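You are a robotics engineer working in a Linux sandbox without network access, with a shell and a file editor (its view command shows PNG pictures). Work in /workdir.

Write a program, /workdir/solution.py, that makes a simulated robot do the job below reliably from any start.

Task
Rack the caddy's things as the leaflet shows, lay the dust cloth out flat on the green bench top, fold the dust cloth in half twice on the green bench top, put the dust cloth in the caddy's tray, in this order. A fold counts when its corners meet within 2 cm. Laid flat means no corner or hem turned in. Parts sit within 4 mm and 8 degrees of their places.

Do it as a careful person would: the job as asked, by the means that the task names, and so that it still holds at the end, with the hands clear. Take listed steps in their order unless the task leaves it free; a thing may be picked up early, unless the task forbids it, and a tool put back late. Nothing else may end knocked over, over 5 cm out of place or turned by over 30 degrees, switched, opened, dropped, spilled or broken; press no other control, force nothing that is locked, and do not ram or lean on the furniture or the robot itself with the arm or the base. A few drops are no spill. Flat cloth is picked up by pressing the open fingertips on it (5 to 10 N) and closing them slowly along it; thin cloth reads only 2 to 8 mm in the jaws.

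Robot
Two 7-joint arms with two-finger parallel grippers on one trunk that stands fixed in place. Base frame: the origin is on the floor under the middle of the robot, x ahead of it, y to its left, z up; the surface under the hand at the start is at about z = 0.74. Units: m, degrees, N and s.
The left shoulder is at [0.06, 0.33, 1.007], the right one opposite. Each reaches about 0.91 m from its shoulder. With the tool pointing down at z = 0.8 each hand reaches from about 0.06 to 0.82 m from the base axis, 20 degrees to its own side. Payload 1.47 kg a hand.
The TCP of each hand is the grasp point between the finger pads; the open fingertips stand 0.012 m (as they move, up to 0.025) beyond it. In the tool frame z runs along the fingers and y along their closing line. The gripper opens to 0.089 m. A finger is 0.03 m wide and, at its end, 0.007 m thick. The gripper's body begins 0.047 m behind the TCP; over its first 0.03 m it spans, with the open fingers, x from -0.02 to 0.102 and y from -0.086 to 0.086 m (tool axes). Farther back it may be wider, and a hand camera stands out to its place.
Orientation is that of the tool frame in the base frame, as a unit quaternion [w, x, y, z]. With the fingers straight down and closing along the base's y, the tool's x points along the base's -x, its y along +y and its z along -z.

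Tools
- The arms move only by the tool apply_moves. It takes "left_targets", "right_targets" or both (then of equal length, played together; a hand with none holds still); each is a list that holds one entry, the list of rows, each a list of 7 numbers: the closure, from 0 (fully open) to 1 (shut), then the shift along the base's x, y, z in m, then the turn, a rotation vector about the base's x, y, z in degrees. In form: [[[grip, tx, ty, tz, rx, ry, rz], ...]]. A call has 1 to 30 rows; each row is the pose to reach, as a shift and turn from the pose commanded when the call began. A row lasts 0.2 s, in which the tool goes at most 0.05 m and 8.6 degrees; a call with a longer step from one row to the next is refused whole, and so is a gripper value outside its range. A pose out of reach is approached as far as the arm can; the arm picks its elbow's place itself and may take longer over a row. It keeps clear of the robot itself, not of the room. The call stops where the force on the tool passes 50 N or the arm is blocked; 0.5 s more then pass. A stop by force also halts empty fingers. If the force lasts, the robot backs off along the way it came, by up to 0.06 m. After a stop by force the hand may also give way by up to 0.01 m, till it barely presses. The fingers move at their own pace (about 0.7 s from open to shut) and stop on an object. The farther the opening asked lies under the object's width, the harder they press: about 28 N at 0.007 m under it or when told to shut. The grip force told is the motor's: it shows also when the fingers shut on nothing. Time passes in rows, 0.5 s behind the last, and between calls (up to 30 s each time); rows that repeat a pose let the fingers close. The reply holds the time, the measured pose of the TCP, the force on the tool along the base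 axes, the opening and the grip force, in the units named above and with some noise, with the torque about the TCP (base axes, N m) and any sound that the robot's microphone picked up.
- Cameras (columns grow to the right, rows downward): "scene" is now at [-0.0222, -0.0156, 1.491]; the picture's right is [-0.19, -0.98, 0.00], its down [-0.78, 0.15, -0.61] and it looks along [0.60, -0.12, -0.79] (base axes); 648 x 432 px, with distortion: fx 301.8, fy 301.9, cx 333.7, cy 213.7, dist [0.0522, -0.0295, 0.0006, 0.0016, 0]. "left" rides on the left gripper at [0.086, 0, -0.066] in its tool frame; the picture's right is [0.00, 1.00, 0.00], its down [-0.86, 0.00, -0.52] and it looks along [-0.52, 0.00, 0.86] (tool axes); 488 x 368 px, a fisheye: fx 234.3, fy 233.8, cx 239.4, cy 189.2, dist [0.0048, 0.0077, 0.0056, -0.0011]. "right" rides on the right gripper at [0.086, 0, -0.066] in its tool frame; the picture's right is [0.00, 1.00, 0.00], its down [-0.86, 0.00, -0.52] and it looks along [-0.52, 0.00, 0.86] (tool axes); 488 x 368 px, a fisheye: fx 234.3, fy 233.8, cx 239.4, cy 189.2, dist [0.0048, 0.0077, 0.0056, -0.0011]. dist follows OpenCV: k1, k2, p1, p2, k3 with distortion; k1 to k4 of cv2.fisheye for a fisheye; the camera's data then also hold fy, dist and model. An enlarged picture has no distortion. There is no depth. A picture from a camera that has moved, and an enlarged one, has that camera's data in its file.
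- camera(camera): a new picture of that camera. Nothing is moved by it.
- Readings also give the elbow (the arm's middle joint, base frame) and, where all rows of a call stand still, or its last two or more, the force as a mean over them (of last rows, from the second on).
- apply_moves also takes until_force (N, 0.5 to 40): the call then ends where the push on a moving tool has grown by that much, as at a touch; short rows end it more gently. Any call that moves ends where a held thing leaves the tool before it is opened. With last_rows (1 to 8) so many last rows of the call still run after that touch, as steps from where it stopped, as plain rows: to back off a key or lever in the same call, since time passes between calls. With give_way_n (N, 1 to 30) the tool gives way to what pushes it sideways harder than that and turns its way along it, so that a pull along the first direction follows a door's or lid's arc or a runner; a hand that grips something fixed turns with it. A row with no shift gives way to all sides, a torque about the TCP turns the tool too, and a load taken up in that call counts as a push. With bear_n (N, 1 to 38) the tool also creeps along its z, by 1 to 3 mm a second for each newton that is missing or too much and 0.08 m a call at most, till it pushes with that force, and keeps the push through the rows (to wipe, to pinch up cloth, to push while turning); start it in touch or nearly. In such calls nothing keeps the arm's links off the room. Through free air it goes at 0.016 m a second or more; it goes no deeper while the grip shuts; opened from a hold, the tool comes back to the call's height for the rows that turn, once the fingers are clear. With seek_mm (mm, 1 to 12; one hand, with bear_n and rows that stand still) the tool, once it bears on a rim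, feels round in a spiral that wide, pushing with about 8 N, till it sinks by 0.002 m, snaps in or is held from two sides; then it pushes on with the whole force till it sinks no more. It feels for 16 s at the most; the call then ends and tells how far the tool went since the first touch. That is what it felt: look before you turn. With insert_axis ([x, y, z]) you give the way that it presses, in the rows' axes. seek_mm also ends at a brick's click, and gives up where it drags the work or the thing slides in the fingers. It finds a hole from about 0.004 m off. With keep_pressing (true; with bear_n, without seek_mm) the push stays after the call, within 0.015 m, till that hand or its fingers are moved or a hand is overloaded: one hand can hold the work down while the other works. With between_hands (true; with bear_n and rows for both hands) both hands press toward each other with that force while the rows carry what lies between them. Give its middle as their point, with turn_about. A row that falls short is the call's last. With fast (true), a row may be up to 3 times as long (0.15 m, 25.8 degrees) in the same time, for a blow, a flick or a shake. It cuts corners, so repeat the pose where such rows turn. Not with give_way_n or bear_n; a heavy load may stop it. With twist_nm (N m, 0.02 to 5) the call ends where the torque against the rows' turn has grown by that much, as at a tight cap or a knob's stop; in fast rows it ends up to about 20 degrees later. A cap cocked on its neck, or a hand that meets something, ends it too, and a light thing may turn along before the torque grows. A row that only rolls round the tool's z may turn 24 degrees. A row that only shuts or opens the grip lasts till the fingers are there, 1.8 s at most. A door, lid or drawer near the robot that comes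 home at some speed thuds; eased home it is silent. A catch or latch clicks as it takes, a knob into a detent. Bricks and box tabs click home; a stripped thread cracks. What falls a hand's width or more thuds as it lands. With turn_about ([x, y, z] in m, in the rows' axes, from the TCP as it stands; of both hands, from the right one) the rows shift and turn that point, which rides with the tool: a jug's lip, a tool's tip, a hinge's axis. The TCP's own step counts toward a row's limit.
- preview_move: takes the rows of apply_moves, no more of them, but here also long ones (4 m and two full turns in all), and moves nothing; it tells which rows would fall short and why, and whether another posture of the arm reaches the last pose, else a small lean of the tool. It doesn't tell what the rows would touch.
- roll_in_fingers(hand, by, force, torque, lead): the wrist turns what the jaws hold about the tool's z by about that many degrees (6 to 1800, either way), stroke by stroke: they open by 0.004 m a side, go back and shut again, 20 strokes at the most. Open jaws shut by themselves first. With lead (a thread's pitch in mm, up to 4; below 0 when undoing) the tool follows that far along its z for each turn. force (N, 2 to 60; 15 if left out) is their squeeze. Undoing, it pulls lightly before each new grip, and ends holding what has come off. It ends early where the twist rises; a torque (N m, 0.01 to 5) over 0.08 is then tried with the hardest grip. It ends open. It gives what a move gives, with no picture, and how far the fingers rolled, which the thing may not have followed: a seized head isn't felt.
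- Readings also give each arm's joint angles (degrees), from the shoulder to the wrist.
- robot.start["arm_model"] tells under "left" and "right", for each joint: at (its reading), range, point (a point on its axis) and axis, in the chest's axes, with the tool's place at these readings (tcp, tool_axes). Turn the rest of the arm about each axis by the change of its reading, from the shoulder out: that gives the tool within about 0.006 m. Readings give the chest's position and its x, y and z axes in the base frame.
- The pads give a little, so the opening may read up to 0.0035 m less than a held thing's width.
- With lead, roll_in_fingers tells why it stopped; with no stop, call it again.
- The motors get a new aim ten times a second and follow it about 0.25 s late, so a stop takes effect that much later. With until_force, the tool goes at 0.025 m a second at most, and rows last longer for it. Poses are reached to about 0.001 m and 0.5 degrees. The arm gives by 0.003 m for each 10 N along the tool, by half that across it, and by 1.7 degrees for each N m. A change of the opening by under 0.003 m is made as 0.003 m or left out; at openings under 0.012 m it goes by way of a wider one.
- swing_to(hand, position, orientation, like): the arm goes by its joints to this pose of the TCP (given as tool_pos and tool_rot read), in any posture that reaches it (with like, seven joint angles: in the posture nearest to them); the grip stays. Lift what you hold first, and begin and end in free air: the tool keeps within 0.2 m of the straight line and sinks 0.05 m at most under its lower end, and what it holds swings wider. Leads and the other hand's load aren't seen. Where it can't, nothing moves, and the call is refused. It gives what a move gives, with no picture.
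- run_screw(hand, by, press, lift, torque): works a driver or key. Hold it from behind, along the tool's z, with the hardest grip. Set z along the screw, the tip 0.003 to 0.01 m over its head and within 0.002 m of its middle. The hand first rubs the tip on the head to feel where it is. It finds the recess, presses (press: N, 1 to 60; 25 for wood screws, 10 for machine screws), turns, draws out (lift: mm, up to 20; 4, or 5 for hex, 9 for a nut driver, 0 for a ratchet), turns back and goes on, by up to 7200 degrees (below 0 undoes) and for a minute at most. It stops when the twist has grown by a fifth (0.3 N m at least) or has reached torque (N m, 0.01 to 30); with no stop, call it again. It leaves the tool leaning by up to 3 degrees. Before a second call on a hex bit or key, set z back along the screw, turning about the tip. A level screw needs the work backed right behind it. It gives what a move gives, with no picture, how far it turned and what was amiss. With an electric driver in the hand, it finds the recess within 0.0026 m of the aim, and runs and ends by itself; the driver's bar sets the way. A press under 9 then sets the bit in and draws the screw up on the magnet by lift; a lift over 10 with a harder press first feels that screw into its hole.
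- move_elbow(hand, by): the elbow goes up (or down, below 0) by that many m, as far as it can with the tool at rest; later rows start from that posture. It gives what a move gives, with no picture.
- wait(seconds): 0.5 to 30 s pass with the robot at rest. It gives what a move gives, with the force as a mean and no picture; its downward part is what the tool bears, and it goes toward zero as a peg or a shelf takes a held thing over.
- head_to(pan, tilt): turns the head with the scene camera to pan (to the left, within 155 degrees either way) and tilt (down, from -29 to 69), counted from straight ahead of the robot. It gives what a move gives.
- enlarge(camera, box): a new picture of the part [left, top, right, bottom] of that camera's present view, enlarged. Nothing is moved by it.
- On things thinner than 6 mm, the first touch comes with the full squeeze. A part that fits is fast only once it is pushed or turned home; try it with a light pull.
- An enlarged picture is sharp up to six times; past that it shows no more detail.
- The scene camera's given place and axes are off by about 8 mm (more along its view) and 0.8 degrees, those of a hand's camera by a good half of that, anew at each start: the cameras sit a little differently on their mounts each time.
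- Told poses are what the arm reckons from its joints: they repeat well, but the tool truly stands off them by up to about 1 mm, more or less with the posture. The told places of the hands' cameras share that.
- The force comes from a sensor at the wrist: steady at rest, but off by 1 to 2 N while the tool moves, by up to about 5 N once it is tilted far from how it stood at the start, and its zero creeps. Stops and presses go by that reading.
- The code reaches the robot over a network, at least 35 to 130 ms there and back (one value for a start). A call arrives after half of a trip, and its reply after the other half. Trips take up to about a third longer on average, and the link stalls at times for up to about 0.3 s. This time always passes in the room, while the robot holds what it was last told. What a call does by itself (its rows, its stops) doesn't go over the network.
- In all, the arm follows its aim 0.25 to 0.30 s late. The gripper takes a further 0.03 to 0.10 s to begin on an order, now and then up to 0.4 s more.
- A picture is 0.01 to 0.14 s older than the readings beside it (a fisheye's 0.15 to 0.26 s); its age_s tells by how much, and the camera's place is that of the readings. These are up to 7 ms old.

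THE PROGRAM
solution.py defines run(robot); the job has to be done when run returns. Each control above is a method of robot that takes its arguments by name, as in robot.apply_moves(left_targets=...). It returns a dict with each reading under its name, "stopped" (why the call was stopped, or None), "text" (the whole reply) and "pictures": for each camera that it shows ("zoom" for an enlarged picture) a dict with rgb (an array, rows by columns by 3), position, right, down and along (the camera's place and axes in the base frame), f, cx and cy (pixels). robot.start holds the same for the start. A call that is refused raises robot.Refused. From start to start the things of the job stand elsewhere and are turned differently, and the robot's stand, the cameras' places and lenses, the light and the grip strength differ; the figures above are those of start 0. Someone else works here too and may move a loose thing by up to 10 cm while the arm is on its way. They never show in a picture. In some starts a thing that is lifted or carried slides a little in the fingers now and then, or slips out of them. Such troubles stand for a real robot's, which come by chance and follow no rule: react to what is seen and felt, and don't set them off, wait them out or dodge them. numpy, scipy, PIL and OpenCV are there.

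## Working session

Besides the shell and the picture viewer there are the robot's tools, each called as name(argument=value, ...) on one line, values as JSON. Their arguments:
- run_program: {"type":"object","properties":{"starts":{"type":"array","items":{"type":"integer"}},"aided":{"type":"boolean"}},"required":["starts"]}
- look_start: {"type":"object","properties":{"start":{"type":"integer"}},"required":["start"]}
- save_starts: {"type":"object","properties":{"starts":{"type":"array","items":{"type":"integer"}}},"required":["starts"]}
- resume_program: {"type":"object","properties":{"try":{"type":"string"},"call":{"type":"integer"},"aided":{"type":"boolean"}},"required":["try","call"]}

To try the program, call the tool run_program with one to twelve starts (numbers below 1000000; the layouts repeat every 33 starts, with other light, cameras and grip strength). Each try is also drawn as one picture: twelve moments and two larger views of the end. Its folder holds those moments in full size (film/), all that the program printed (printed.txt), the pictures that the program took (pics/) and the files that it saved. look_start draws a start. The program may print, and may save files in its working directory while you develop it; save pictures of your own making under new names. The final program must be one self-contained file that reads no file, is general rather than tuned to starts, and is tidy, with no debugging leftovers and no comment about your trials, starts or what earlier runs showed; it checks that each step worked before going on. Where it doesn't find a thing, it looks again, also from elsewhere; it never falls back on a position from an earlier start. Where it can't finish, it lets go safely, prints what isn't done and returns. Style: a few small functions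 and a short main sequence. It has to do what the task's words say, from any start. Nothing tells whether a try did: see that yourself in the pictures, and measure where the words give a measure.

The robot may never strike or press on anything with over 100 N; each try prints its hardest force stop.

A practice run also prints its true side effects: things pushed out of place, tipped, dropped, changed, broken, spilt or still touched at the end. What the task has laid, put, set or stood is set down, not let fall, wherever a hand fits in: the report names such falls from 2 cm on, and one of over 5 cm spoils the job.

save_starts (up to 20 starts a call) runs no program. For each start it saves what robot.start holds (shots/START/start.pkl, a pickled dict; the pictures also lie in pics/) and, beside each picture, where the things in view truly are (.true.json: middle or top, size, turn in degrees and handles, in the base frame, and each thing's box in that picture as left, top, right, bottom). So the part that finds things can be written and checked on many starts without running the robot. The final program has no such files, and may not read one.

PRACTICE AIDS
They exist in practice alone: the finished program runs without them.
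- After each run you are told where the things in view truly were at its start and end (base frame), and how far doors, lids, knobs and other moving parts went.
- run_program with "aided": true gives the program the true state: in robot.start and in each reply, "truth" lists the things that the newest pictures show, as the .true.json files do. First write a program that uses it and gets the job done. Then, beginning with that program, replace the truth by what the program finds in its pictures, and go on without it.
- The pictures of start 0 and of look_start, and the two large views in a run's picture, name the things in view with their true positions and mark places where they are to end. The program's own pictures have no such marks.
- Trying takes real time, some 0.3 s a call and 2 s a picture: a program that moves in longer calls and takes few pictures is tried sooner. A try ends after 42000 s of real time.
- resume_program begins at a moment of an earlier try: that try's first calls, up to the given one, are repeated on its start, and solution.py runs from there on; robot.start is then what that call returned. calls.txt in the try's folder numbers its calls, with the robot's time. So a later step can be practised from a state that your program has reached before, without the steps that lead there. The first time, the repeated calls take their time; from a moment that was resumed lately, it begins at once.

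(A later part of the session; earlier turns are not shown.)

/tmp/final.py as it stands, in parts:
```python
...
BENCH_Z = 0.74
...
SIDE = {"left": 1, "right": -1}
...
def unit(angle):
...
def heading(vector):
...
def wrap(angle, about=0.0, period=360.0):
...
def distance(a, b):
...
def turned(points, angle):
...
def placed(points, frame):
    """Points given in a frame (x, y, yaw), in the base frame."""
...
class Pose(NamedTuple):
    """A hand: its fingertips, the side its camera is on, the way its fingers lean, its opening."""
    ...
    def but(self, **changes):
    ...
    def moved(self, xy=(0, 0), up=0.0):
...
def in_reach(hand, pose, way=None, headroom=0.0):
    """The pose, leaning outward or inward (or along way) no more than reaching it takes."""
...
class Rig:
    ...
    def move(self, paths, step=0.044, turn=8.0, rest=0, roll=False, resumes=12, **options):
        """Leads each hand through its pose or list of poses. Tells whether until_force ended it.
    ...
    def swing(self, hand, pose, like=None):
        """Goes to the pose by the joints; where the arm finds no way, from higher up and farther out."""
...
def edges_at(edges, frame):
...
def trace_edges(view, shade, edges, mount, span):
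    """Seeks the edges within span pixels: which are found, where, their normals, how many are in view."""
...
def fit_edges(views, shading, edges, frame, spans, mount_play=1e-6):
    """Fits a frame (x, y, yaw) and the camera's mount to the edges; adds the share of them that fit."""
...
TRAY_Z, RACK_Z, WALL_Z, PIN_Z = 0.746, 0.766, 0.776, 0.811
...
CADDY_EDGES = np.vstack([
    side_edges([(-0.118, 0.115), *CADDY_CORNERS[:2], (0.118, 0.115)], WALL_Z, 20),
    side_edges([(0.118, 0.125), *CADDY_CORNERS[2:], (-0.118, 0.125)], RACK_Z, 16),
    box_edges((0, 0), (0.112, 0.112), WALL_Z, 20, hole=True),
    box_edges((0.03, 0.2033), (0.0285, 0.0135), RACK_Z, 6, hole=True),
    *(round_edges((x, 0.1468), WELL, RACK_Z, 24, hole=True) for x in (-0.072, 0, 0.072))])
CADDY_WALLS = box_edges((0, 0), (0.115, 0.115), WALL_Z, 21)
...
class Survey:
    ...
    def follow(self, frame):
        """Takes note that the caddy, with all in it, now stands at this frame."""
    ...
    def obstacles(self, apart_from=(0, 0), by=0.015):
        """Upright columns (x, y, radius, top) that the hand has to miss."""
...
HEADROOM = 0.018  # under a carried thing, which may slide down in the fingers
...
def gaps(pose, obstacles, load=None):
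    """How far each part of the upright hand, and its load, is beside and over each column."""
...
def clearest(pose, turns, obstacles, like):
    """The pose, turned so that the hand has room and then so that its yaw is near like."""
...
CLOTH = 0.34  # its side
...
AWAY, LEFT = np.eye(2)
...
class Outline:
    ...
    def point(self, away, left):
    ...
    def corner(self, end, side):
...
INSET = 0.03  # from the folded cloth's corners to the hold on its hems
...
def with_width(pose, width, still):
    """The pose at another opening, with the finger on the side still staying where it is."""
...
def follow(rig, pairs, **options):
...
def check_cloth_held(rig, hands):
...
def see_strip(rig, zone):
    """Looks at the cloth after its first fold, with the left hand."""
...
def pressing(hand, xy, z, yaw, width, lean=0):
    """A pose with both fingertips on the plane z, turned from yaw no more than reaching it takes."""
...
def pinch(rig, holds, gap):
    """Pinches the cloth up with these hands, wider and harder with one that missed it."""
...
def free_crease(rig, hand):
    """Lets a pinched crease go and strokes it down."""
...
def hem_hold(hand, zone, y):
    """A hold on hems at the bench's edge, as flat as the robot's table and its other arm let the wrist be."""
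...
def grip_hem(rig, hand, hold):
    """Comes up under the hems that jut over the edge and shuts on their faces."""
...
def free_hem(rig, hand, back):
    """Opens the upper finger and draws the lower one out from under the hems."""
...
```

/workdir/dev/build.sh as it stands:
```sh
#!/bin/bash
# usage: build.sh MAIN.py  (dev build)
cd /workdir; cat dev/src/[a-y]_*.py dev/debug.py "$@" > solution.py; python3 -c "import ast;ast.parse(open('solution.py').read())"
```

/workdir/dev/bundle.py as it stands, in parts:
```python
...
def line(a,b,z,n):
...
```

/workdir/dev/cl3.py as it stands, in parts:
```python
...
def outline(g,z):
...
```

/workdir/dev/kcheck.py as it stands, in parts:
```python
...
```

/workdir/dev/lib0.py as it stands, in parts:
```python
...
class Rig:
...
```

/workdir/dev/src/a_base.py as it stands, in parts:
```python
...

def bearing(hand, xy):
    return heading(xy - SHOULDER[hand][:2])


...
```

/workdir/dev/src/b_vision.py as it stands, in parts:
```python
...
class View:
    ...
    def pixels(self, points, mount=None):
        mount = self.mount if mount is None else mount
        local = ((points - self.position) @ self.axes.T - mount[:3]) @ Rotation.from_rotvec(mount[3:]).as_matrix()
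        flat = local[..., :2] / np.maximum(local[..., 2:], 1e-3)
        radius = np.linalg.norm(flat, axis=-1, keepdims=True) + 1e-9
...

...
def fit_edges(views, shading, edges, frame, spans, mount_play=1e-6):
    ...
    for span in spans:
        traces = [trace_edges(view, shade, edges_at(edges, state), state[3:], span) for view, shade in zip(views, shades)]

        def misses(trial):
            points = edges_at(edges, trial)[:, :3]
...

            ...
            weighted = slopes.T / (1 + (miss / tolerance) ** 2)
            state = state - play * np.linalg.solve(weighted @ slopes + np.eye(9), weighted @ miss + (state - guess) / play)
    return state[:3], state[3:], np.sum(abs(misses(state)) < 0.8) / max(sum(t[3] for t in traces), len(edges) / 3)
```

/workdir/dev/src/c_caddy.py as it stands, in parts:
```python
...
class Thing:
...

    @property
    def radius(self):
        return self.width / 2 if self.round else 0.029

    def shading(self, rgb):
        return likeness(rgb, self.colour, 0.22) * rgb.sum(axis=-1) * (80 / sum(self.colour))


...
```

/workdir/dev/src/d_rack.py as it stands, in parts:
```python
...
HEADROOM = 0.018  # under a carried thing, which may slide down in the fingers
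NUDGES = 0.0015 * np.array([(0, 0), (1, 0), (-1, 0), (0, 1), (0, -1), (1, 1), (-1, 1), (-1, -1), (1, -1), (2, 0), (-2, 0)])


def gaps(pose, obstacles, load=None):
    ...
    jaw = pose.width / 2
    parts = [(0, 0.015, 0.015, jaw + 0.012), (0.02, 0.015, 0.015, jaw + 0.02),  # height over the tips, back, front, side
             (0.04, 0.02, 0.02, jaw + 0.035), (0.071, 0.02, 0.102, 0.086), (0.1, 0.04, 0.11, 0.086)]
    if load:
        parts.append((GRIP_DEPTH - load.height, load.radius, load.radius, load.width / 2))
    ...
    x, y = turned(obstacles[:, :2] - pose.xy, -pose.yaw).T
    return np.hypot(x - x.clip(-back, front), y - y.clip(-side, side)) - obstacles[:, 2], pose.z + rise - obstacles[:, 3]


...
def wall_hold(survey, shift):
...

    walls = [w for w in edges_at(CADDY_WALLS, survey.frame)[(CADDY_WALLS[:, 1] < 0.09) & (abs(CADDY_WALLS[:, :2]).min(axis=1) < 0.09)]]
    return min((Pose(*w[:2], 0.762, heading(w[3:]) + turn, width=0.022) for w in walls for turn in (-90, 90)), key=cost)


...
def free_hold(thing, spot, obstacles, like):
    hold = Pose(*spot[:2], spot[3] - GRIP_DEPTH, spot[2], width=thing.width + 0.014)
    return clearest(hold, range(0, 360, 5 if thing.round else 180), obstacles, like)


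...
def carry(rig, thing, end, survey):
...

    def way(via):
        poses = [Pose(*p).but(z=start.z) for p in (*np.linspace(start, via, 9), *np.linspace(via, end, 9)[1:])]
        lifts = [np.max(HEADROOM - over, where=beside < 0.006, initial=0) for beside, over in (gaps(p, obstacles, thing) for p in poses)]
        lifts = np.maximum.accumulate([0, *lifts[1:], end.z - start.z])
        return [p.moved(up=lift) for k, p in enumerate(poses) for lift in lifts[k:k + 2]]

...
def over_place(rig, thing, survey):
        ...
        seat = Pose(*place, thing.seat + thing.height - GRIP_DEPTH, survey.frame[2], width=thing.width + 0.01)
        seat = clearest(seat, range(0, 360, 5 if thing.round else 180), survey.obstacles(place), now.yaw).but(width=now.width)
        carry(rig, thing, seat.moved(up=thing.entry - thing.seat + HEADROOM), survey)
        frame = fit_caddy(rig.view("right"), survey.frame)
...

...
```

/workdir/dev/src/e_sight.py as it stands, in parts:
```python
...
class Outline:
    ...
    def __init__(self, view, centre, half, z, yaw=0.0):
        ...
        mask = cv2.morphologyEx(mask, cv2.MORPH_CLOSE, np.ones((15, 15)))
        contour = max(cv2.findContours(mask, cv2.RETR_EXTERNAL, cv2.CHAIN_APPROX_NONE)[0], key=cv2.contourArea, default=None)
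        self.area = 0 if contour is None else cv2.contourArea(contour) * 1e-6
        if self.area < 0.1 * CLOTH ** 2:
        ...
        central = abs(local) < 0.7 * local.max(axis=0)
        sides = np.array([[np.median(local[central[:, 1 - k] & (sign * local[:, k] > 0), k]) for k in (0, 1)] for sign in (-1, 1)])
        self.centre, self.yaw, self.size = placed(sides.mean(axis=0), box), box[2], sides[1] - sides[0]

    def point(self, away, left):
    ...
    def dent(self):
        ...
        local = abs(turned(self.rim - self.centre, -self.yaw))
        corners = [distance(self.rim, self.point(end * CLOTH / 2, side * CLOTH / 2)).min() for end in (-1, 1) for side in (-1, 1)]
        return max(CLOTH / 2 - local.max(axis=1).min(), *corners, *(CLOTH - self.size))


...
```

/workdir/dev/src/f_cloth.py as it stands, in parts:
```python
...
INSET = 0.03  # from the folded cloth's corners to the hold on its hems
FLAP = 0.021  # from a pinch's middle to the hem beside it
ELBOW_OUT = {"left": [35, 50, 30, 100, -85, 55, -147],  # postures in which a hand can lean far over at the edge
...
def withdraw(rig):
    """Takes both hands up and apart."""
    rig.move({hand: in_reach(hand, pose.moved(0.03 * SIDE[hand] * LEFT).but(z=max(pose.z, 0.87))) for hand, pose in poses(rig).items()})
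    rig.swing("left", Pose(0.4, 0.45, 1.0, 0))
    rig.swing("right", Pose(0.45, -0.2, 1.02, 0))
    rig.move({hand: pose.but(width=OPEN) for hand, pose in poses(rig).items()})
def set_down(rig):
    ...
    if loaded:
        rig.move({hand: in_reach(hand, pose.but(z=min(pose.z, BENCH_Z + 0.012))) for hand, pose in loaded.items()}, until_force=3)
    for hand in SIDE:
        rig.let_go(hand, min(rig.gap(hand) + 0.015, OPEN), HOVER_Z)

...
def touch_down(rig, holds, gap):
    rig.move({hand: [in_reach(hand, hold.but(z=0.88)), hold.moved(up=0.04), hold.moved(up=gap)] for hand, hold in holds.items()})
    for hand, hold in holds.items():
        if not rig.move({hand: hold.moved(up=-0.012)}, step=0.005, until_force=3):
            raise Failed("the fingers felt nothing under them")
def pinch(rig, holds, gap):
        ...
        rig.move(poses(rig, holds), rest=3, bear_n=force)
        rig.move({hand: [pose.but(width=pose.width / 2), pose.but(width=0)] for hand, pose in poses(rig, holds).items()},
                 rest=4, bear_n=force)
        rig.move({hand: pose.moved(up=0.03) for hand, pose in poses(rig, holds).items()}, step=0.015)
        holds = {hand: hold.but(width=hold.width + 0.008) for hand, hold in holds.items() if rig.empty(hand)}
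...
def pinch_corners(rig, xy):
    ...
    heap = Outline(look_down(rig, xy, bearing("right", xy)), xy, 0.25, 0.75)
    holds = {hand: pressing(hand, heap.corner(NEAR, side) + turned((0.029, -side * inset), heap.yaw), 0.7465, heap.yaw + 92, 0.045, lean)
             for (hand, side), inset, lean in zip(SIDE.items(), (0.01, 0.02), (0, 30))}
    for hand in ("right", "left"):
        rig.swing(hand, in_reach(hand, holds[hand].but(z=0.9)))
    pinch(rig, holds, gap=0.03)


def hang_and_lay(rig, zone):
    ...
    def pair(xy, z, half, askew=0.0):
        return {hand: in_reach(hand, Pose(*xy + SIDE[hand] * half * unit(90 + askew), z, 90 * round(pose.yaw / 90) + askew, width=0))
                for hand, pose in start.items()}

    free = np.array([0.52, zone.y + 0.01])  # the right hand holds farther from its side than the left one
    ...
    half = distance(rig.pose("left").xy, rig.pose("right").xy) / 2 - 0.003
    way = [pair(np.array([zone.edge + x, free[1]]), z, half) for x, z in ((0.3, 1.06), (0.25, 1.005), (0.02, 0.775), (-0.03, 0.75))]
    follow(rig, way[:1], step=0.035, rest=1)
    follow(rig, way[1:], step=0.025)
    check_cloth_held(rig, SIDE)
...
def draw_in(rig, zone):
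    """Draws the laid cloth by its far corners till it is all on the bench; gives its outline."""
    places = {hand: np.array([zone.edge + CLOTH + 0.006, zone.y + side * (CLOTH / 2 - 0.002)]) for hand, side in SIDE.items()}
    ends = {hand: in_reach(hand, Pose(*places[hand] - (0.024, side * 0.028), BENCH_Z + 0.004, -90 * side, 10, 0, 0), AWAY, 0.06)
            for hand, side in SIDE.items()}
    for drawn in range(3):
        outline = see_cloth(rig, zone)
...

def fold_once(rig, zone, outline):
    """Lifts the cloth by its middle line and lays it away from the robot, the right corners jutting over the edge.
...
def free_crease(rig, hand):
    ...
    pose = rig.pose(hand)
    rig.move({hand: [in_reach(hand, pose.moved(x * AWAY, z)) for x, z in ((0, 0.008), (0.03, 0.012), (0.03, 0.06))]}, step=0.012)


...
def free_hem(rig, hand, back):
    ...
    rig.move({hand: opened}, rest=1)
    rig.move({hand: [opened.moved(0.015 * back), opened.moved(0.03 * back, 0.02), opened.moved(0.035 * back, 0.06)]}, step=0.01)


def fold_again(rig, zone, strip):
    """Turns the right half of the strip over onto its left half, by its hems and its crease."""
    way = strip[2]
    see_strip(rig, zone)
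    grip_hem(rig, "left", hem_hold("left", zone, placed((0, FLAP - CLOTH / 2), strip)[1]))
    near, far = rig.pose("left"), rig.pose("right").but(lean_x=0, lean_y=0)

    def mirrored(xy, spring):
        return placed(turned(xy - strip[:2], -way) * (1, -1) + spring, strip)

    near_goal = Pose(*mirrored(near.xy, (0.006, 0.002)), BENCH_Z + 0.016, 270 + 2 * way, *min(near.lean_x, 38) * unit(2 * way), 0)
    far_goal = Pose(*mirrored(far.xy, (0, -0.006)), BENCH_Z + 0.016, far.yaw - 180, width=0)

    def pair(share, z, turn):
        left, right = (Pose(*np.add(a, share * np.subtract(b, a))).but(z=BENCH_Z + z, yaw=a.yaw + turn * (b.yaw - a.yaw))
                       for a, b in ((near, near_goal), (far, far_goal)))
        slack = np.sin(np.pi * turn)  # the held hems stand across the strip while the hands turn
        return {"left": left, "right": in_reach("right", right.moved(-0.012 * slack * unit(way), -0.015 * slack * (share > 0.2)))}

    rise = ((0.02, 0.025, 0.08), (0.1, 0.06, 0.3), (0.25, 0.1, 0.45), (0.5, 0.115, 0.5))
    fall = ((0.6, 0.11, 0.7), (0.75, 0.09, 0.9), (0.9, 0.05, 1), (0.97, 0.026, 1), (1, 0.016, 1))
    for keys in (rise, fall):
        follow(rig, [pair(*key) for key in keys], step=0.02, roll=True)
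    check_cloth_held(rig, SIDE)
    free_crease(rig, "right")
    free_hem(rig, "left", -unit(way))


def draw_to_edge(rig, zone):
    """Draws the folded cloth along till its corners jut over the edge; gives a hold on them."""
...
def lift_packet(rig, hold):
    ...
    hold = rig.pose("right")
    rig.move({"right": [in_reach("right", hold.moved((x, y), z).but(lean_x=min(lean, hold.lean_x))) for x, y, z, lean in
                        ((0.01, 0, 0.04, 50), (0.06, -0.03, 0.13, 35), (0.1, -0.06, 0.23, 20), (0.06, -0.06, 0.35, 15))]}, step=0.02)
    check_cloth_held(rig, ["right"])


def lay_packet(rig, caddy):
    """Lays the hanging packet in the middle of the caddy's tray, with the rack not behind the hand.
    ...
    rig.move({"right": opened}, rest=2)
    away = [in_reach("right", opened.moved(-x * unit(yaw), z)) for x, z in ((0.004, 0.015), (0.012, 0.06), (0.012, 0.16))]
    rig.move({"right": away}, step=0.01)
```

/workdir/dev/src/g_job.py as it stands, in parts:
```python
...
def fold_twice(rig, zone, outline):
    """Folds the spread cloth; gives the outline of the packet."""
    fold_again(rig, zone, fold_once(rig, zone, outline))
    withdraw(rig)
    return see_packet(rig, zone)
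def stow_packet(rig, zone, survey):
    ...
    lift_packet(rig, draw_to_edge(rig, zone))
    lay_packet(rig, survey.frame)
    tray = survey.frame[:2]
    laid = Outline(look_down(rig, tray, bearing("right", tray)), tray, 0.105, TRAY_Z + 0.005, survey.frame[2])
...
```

```bash
cd /workdir/dev; cp -r src /tmp/src_before_035; cat > l.py <<'EOF'
from ed import *
# ---- vision
sub('b','''        local = ((points - self.position) @ self.axes.T - mount[:3]) @ Rotation.from_rotvec(mount[3:]).as_matrix()
''','''        local = ((points - self.position) @ self.axes.T - mount[:3]) @ Rotation.from_rotvec(mount[3:]).as_matrix()
''')
sub('b','''        traces = [trace_edges(view, shade, edges_at(edges, state), state[3:], span) for view, shade in zip(views, shades)]
''','''        traces = [trace_edges(view, shade, edges_at(edges, state), state[3:], span)
                  for view, shade in zip(views, shades)]
''')
sub('b','''            state = state - play * np.linalg.solve(weighted @ slopes + np.eye(9), weighted @ miss + (state - guess) / play)
''','''            gradient = weighted @ miss + (state - guess) / play
            state = state - play * np.linalg.solve(weighted @ slopes + np.eye(9), gradient)
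''')
# ---- rack
sub('d','''NUDGES = 0.0015 * np.array([(0, 0), (1, 0), (-1, 0), (0, 1), (0, -1), (1, 1), (-1, 1), (-1, -1), (1, -1), (2, 0), (-2, 0)])
''','''NUDGES = 0.0015 * np.array([(0, 0), (1, 0), (-1, 0), (0, 1), (0, -1),
                            (1, 1), (-1, 1), (-1, -1), (1, -1), (2, 0), (-2, 0)])
''')
sub('d','''    parts = [(0, 0.015, 0.015, jaw + 0.012), (0.02, 0.015, 0.015, jaw + 0.02),  # height over the tips, back, front, side
             (0.04, 0.02, 0.02, jaw + 0.035), (0.071, 0.02, 0.102, 0.086), (0.1, 0.04, 0.11, 0.086)]
''','''    parts = [(0, 0.015, 0.015, jaw + 0.012), (0.02, 0.015, 0.015, jaw + 0.02), (0.04, 0.02, 0.02, jaw + 0.035),
             (0.071, 0.02, 0.102, 0.086), (0.1, 0.04, 0.11, 0.086)]  # height over the tips, back, front, side
''')
sub('d','''    return np.hypot(x - x.clip(-back, front), y - y.clip(-side, side)) - obstacles[:, 2], pose.z + rise - obstacles[:, 3]
''','''    beside = np.hypot(x - x.clip(-back, front), y - y.clip(-side, side)) - obstacles[:, 2]
    return beside, pose.z + rise - obstacles[:, 3]
''')
sub('d','''    walls = [w for w in edges_at(CADDY_WALLS, survey.frame)[(CADDY_WALLS[:, 1] < 0.09) & (abs(CADDY_WALLS[:, :2]).min(axis=1) < 0.09)]]
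    return min((Pose(*w[:2], 0.762, heading(w[3:]) + turn, width=0.022) for w in walls for turn in (-90, 90)), key=cost)
''','''    plain = (CADDY_WALLS[:, 1] < 0.09) & (abs(CADDY_WALLS[:, :2]).min(axis=1) < 0.09)  # off the rack and the corners
    return min((Pose(*wall[:2], 0.762, heading(wall[3:]) + turn, width=0.022)
                for wall in edges_at(CADDY_WALLS[plain], survey.frame) for turn in (-90, 90)), key=cost)
''')
sub('d','''    def way(via):
        poses = [Pose(*p).but(z=start.z) for p in (*np.linspace(start, via, 9), *np.linspace(via, end, 9)[1:])]
        lifts = [np.max(HEADROOM - over, where=beside < 0.006, initial=0) for beside, over in (gaps(p, obstacles, thing) for p in poses)]
        lifts = np.maximum.accumulate([0, *lifts[1:], end.z - start.z])
''','''    def lift_at(pose):
        beside, over = gaps(pose, obstacles, thing)
        return np.max(HEADROOM - over, where=beside < 0.006, initial=0)

    def way(via):
        poses = [Pose(*p).but(z=start.z) for p in (*np.linspace(start, via, 9), *np.linspace(via, end, 9)[1:])]
        lifts = np.maximum.accumulate([0, *map(lift_at, poses[1:]), end.z - start.z])
''')
sub('d','''        seat = clearest(seat, range(0, 360, 5 if thing.round else 180), survey.obstacles(place), now.yaw).but(width=now.width)
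''','''        seat = clearest(seat, thing.turns, survey.obstacles(place), now.yaw).but(width=now.width)
''')
sub('d','''    return clearest(hold, range(0, 360, 5 if thing.round else 180), obstacles, like)
''','''    return clearest(hold, thing.turns, obstacles, like)
''')
sub('c','''    def shading(self, rgb):
''','''    @property
    def turns(self):
        """The turns of the hand at which it can be held."""
        return range(0, 360, 5 if self.round else 180)

    def shading(self, rgb):
''')
# ---- sight
sub('e','''        contour = max(cv2.findContours(mask, cv2.RETR_EXTERNAL, cv2.CHAIN_APPROX_NONE)[0], key=cv2.contourArea, default=None)
''','''        contours, _ = cv2.findContours(mask, cv2.RETR_EXTERNAL, cv2.CHAIN_APPROX_NONE)
        contour = max(contours, key=cv2.contourArea, default=None)
''')
sub('e','''        sides = np.array([[np.median(local[central[:, 1 - k] & (sign * local[:, k] > 0), k]) for k in (0, 1)] for sign in (-1, 1)])
''','''        sides = np.array([[np.median(local[central[:, 1 - k] & (sign * local[:, k] > 0), k]) for k in (0, 1)]
                          for sign in (-1, 1)])
''')
sub('e','''        corners = [distance(self.rim, self.point(end * CLOTH / 2, side * CLOTH / 2)).min() for end in (-1, 1) for side in (-1, 1)]
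''','''        corners = [distance(self.rim, self.point(end * CLOTH / 2, side * CLOTH / 2)).min()
                   for end in (NEAR, FAR) for side in SIDE.values()]
''')
# ---- cloth
sub('f','''    rig.move({hand: in_reach(hand, pose.moved(0.03 * SIDE[hand] * LEFT).but(z=max(pose.z, 0.87))) for hand, pose in poses(rig).items()})
''','''    rig.move({hand: in_reach(hand, pose.moved(0.03 * SIDE[hand] * LEFT).but(z=max(pose.z, 0.87)))
              for hand, pose in poses(rig).items()})
''')
sub('f','''        rig.move({hand: in_reach(hand, pose.but(z=min(pose.z, BENCH_Z + 0.012))) for hand, pose in loaded.items()}, until_force=3)
''','''        rig.move({hand: in_reach(hand, pose.but(z=min(pose.z, BENCH_Z + 0.012))) for hand, pose in loaded.items()},
                 until_force=3)
''')
sub('f','''    rig.move({hand: [in_reach(hand, hold.but(z=0.88)), hold.moved(up=0.04), hold.moved(up=gap)] for hand, hold in holds.items()})
''','''    rig.move({hand: [in_reach(hand, hold.but(z=0.88)), hold.moved(up=0.04), hold.moved(up=gap)]
              for hand, hold in holds.items()})
''')
sub('f','''        rig.move({hand: [pose.but(width=pose.width / 2), pose.but(width=0)] for hand, pose in poses(rig, holds).items()},
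                 rest=4, bear_n=force)
''','''        rig.move({hand: [pose.but(width=pose.width / 2), pose.but(width=0)]
                  for hand, pose in poses(rig, holds).items()}, rest=4, bear_n=force)
''')
sub('f','''    holds = {hand: pressing(hand, heap.corner(NEAR, side) + turned((0.029, -side * inset), heap.yaw), 0.7465, heap.yaw + 92, 0.045, lean)
             for (hand, side), inset, lean in zip(SIDE.items(), (0.01, 0.02), (0, 30))}
    for hand in ("right", "left"):
        rig.swing(hand, in_reach(hand, holds[hand].but(z=0.9)))
    pinch(rig, holds, gap=0.03)
''','''    holds = {}
    for hand, inset, lean in (("left", 0.01, 0), ("right", 0.02, 30)):
        spot = heap.corner(NEAR, SIDE[hand]) + turned((0.029, -SIDE[hand] * inset), heap.yaw)
        holds[hand] = pressing(hand, spot, 0.7465, heap.yaw + 92, 0.045, lean)
    for hand in ("right", "left"):
        rig.swing(hand, in_reach(hand, holds[hand].but(z=0.9)))
    pinch(rig, holds, gap=0.03)
''')
sub('f','''        return {hand: in_reach(hand, Pose(*xy + SIDE[hand] * half * unit(90 + askew), z, 90 * round(pose.yaw / 90) + askew, width=0))
                for hand, pose in start.items()}
''','''        arm = half * unit(90 + askew)
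        return {hand: in_reach(hand, Pose(*xy + SIDE[hand] * arm, z, 90 * round(pose.yaw / 90) + askew, width=0))
                for hand, pose in start.items()}
''')
sub('f','''    way = [pair(np.array([zone.edge + x, free[1]]), z, half) for x, z in ((0.3, 1.06), (0.25, 1.005), (0.02, 0.775), (-0.03, 0.75))]
''','''    way = [pair(np.array([zone.edge + x, free[1]]), z, half)
           for x, z in ((0.3, 1.06), (0.25, 1.005), (0.02, 0.775), (-0.03, 0.75))]
''')
sub('f','''    places = {hand: np.array([zone.edge + CLOTH + 0.006, zone.y + side * (CLOTH / 2 - 0.002)]) for hand, side in SIDE.items()}
    ends = {hand: in_reach(hand, Pose(*places[hand] - (0.024, side * 0.028), BENCH_Z + 0.004, -90 * side, 10, 0, 0), AWAY, 0.06)
            for hand, side in SIDE.items()}
''','''    places, ends = {}, {}
    for hand, side in SIDE.items():
        places[hand] = np.array([zone.edge + CLOTH + 0.006, zone.y + side * (CLOTH / 2 - 0.002)])
        end = Pose(*places[hand] - (0.024, side * 0.028), BENCH_Z + 0.004, -90 * side, 10, 0, 0)
        ends[hand] = in_reach(hand, end, AWAY, 0.06)
''')
func('f','fold_once','''
def pinch_middle(rig, outline):
    """Pinches the spread cloth up at both ends of its middle line."""
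    middles = {hand: (outline.corner(NEAR, side) + outline.corner(FAR, side)) / 2 - 0.0035 * AWAY
               for hand, side in SIDE.items()}
    way = heading(middles["left"] - middles["right"])
    holds = {hand: pressing(hand, middles[hand] - side * FLAP * unit(way), BENCH_Z + 0.002, way + 90 * side + 90, PINCH)
             for hand, side in SIDE.items()}
    pinch(rig, holds, gap=0.012)


def fold_once(rig, zone):
    """Lifts the cloth by its middle line and lays it away from the robot, the right corners jutting over the edge.

    The right hand keeps hold of the crease. Gives the frame of the middle of the hems.
    """
    start, hang, askew = poses(rig), (CLOTH - PINCH) / 2, -7
    half = distance(start["left"].xy, start["right"].xy) / 2

    def pair(x, z, yaw):
        middle = (zone.edge + x - 0.007, zone.y, yaw)
        return {hand: in_reach(hand, Pose(*placed((0, side * half), middle), BENCH_Z + z, yaw - 90 * side, width=0))
                for hand, side in SIDE.items()}

    rig.move({hand: in_reach(hand, pose.but(z=BENCH_Z + hang + 0.025)) for hand, pose in start.items()}, step=0.02)
    rig.move(pair(-0.025, hang + 0.02, 0), step=0.025, rest=1)
    follow(rig, [pair(-0.022, hang - 0.03, 0), pair(0.03, hang - 0.045, 0),
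                 pair(hang - 0.045, 0.04, askew), pair(hang, 0.012, askew)], step=0.02)
    check_cloth_held(rig, SIDE)
    free_crease(rig, "left")
    return np.r_[placed((-hang - 0.003, 0), (zone.edge + hang - 0.007, zone.y, askew)), askew]
''')
sub('f','''FLAP = 0.021  # from''','''PINCH = 0.05  # how much cloth the fingers gather for the first fold
FLAP = 0.021  # from''')
sub('g','''    fold_again(rig, zone, fold_once(rig, zone, outline))
''','''    pinch_middle(rig, outline)
    fold_again(rig, zone, fold_once(rig, zone))
''')
sub('f','''    rig.move({hand: [in_reach(hand, pose.moved(x * AWAY, z)) for x, z in ((0, 0.008), (0.03, 0.012), (0.03, 0.06))]}, step=0.012)
''','''    stroke = ((0, 0.008), (0.03, 0.012), (0.03, 0.06))
    rig.move({hand: [in_reach(hand, pose.moved(x * AWAY, z)) for x, z in stroke]}, step=0.012)
''')
sub('f','''    rig.move({hand: [opened.moved(0.015 * back), opened.moved(0.03 * back, 0.02), opened.moved(0.035 * back, 0.06)]}, step=0.01)
''','''    rig.move({hand: [opened.moved(x * back, z) for x, z in ((0.015, 0), (0.03, 0.02), (0.035, 0.06))]}, step=0.01)
''')
func('f','fold_again','''
def fold_again(rig, zone, strip):
    """Turns the right half of the strip over onto its left half, by its hems and its crease."""
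    way = strip[2]
    see_strip(rig, zone)
    grip_hem(rig, "left", hem_hold("left", zone, placed((0, FLAP - CLOTH / 2), strip)[1]))
    near, far = rig.pose("left"), rig.pose("right").but(lean_x=0, lean_y=0)

    def mirrored(pose, spring):
        return (*placed(turned(pose.xy - strip[:2], -way) * (1, -1) + spring, strip), BENCH_Z)

    near_goal = Pose(*mirrored(near, (0.006, 0.004)), 270 + 2 * way, *min(near.lean_x, 38) * unit(2 * way), 0)
    far_goal = Pose(*mirrored(far, (0, -0.005)), far.yaw - 180, width=0)

    def pair(share, z, turn):
        left, right = (between(a, b, share).but(z=BENCH_Z + z, yaw=between(a, b, turn).yaw)
                       for a, b in ((near, near_goal), (far, far_goal)))
        slack = np.sin(np.pi * turn)  # the held hems stand across the strip while the hands turn
        right = right.moved(-0.012 * slack * unit(way), -0.015 * slack * (share > 0.2))
        return {"left": left, "right": in_reach("right", right)}

    rise = ((0.02, 0.025, 0.08), (0.1, 0.065, 0.3), (0.25, 0.11, 0.45), (0.5, 0.13, 0.5))
    fall = ((0.6, 0.125, 0.7), (0.75, 0.103, 0.9), (0.9, 0.06, 1), (0.97, 0.03, 1), (1, 0.016, 1))
    for keys in (rise, fall):
        follow(rig, [pair(*key) for key in keys], step=0.02, roll=True)
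    check_cloth_held(rig, SIDE)
    free_crease(rig, "right")
    free_hem(rig, "left", -unit(way))
''')
sub('a','''def bearing(hand, xy):
''','''def between(start, end, share):
    return Pose(*np.add(start, share * np.subtract(end, start)))


def bearing(hand, xy):
''')
sub('f','''    rig.move({"right": [in_reach("right", hold.moved((x, y), z).but(lean_x=min(lean, hold.lean_x))) for x, y, z, lean in
                        ((0.01, 0, 0.04, 50), (0.06, -0.03, 0.13, 35), (0.1, -0.06, 0.23, 20), (0.06, -0.06, 0.35, 15))]}, step=0.02)
''','''    way = ((0.01, 0, 0.04, 50), (0.06, -0.03, 0.13, 35), (0.1, -0.06, 0.23, 20), (0.06, -0.06, 0.35, 15))
    rig.move({"right": [in_reach("right", hold.moved((x, y), z).but(lean_x=min(lean, hold.lean_x)))
                        for x, y, z, lean in way]}, step=0.02)
''')
sub('f','''    away = [in_reach("right", opened.moved(-x * unit(yaw), z)) for x, z in ((0.004, 0.015), (0.012, 0.06), (0.012, 0.16))]
    rig.move({"right": away}, step=0.01)
''','''    away = ((0.004, 0.015), (0.012, 0.06), (0.012, 0.16))
    rig.move({"right": [in_reach("right", opened.moved(-x * unit(yaw), z)) for x, z in away]}, step=0.01)
''')
EOF
python3 l.py; awk 'length>120{print FILENAME": "$0}' src/*.py; cat pc.py | head -60; cat kc.sh
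```

```text
import types
note=lambda *a:None; Rig.view=lambda *a:None; _corners=lambda *a:None; _tray=lambda *a:None
peek=closeup=lambda *a:None; _seen=lambda *a:None; _log=lambda *a:None; Rig.gap=lambda *a:0.003; Rig.holds=lambda *a:True
T=[t for t in F.r['truth'] if t['name']=="caddy's tray"][0]; fr=np.r_[T['top'][:2],T['yaw']]
CL=[t for t in F.r['truth'] if t['name']=="dust cloth"][0]; HC=np.array(CL['own_corners'])[:,:2]; x0=[t for t in F.r['truth'] if t['name']=="green bench top"][0]['top'][0]-.32
SV=types.SimpleNamespace(frame=fr,racked=[],loose={i:placed(p,fr) for i,p in enumerate([(.073,.073),(-.073,.073),(.073,-.073),(-.073,-.073)])})
def find_caddy(r): r.park("right"); r.swing("right",overview(fr,bearing("right",fr[:2]))); return fr
calibrate=lambda r,f:f; bench_edge=lambda *a:x0
def rack_things(r,s,e): return slide_caddy(r,s,racking_spot(s,e))
def survey_caddy(r,*a): r.move({'right':overview(SV.frame,bearing('right',SV.frame[:2]))}); return SV
def slide_caddy(r,s,g): SV.frame=np.r_[g,fr[2]]; return SV
NO=[0]; Z=[0]; N={}
def nearest_obstacle(v,z):
    NO[0]+=1; Z[0]=z; return np.array([x0+(.33 if NO[0]==1 else .4),z.y+.1])
def init(s,v,c,half,z,yaw=0):
    who=sys._getframe(1).f_code.co_name; k=N[who]=N.get(who,-1)+1; s.area=.1
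    if who in('find_heap','pinch_corners'): s.centre=HC.mean(0); s.yaw=heading(HC[0]-HC[1]); s.size=np.array([.2,.2]); s.rim=HC; return
    cx,cy,a,b,t={'see_cloth':[(.1,0,.32,.34,0),(.176,0,.34,.34,0)],'see_strip':[(.085,0,.17,.34,-7)],'see_packet':[(.085,.085,.17,.17,-7)]*2+[(.055,.09,.17,.17,0)],'stow_packet':[(0,0,.17,.17,0)]}[who][k]
    s.centre=np.array([x0+cx,Z[0].y+cy]); s.yaw=t; s.size=np.array([a,b]); C=s.centre+turned(s.size/2*np.array([(1,1),(1,-1),(-1,-1),(-1,1),(1,1)]),t)
    s.rim=np.vstack([np.linspace(p,q,300) for p,q in zip(C,C[1:])])
Outline.__init__=init
_mv=Rig.move
def mv(s,p,*a,**k):
    b=F.bad; F.bad=min(F.bad,0); r=_mv(s,p,*a,**k)
    if F.bad: print('   in',sys._getframe(1).f_code.co_name,sys._getframe(2).f_code.co_name,F.bad)
    F.bad+=b; return r or 'until_force' in k
Rig.move=mv
#!/bin/bash
cd /workdir/dev; seq 0 32 | xargs -P8 -n1 ./py kcheck.py /workdir/dev/pc.py 2>&1| grep -v "bad 0\|PRESS\|call 7 \|push_back\|VARIANT\|^[A-Z0-9]*$\|^zone\|^foot\|^nudged\|^taut\|^strip\|^RACKED" | cut -c1-110 | sed 's/call [0-9]*//; s/[0-9]* t [0-9]* calls.*/-/' | sort | uniq -c | sort -rn | head -${1:-12}
```

```bash
cd /workdir/dev; cat > l.py <<'EOF'
from ed import *
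func('f','lay_packet','''
def over_tray(caddy, x, y, z, lean):
    """A pose of the hand that holds the packet over the tray, with the rack not behind it."""
    ahead = bearing("right", caddy[:2])
    yaw = min(wrap(caddy[2] + np.array([0, 90, 180]), ahead), key=lambda yaw: abs(yaw - ahead + 25))
    xy = placed((x, y + CLOTH / 4 - INSET), np.r_[caddy[:2], yaw])
    return in_reach("right", Pose(*xy, TRAY_Z + z, yaw + 90, *lean * unit(yaw), 0))


def carry_packet(rig, survey):
    """Hangs the packet over the tray, following the caddy if that has been moved."""
    for _ in range(3):
        rig.move({"right": over_tray(survey.frame, 0.05, -0.06, 0.345, 15)}, step=0.025, rest=1)
        frame = fit_caddy(rig.view("right"), survey.frame)
        if frame is None or distance(frame[:2], survey.frame[:2]) < 0.01:
            return
        survey.follow(frame)


def lay_packet(rig, caddy):
    """Lays the hanging packet in the middle of the tray.

    One finger pins the packet to the tray while the other lets its corners fall back.
    """
    rig.move({"right": over_tray(caddy, 0.083, -0.065, 0.22, 15)}, step=0.025, rest=1)
    way = ((0.083, -0.065, 0.175, 15), (0.053, -0.052, 0.15, 17), (0.003, -0.025, 0.1, 20),
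           (-0.027, 0.002, 0.05, 20), (-0.042, 0.004, 0.028, 16), (-0.05, -0.004, 0.016, 12))
    rig.move({"right": [over_tray(caddy, *key) for key in way]}, step=0.015)
    end = over_tray(caddy, -0.05, -0.004, 0.004, 12)
    rig.move({"right": end}, step=0.004, until_force=2)
    check_cloth_held(rig, ["right"])
    back = unit(end.yaw + 90)
    opened = with_width(rig.pose("right"), 0.034, -back)
    rig.move({"right": opened}, rest=2)
    away = ((0.004, 0.015), (0.012, 0.06), (0.012, 0.16))
    rig.move({"right": [in_reach("right", opened.moved(x * back, z)) for x, z in away]}, step=0.01)
''')
sub('g','''    lay_packet(rig, survey.frame)
''','''    carry_packet(rig, survey)
    lay_packet(rig, survey.frame)
''')
EOF
python3 l.py; awk 'length>120{print FILENAME": "$0}' src/*.py
grep -n "fit_caddy" pc.py || sed -i 's/^calibrate=lambda r,f:f;/fit_caddy=lambda *a:None; calibrate=lambda r,f:f;/' pc.py
cat > m_035.py <<'EOF'

_fc=fit_caddy
def fit_caddy(view,guess):
    r=_fc(view,guess)
    if sys._getframe(1).f_code.co_name=='carry_packet':
        print('HOVERFIT',None if r is None else ((r-guess)*[1000,1000,1]).round(1), round(fit_edges([view], woodiness, CADDY_EDGES, guess, (6, 3, 2))[2],2))
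    return r
EOF
cd ..; dev/build.sh /dev/null; timeout 550 dev/kc.sh
```

```text
      4 -
      2 UNREACHABLE  right [0.818 0.1   0.752] 0.01 [ 48. 109. -95.  27.  -2.  20.  19.]
      1 UNREACHABLE  right [0.818 0.1   0.752] 0.01 [ 48. 108. -94.  27.  -4.  20.  20.]
      1 UNREACHABLE  left [0.271 0.116 0.791] 0.007 [  0. -25.  59. 179. -13.  -6. -30.]
      1 ARMS CLOSE  0.13 ['grip_hem', 'swing', 'swing_to']
      1 ARMS CLOSE  0.129 ['grip_hem', 'swing', 'swing_to']
      1 ARMS CLOSE  0.122 ['grip_hem', 'swing', 'swing_to']
      1 ARMS CLOSE  0.122 ['fold_twice', 'fold_again', 'grip_hem']
      1    in free_hem fold_again 8
```

```bash
cd /workdir; dev/build.sh dev/m_035.py
```

```text
(no output)
```

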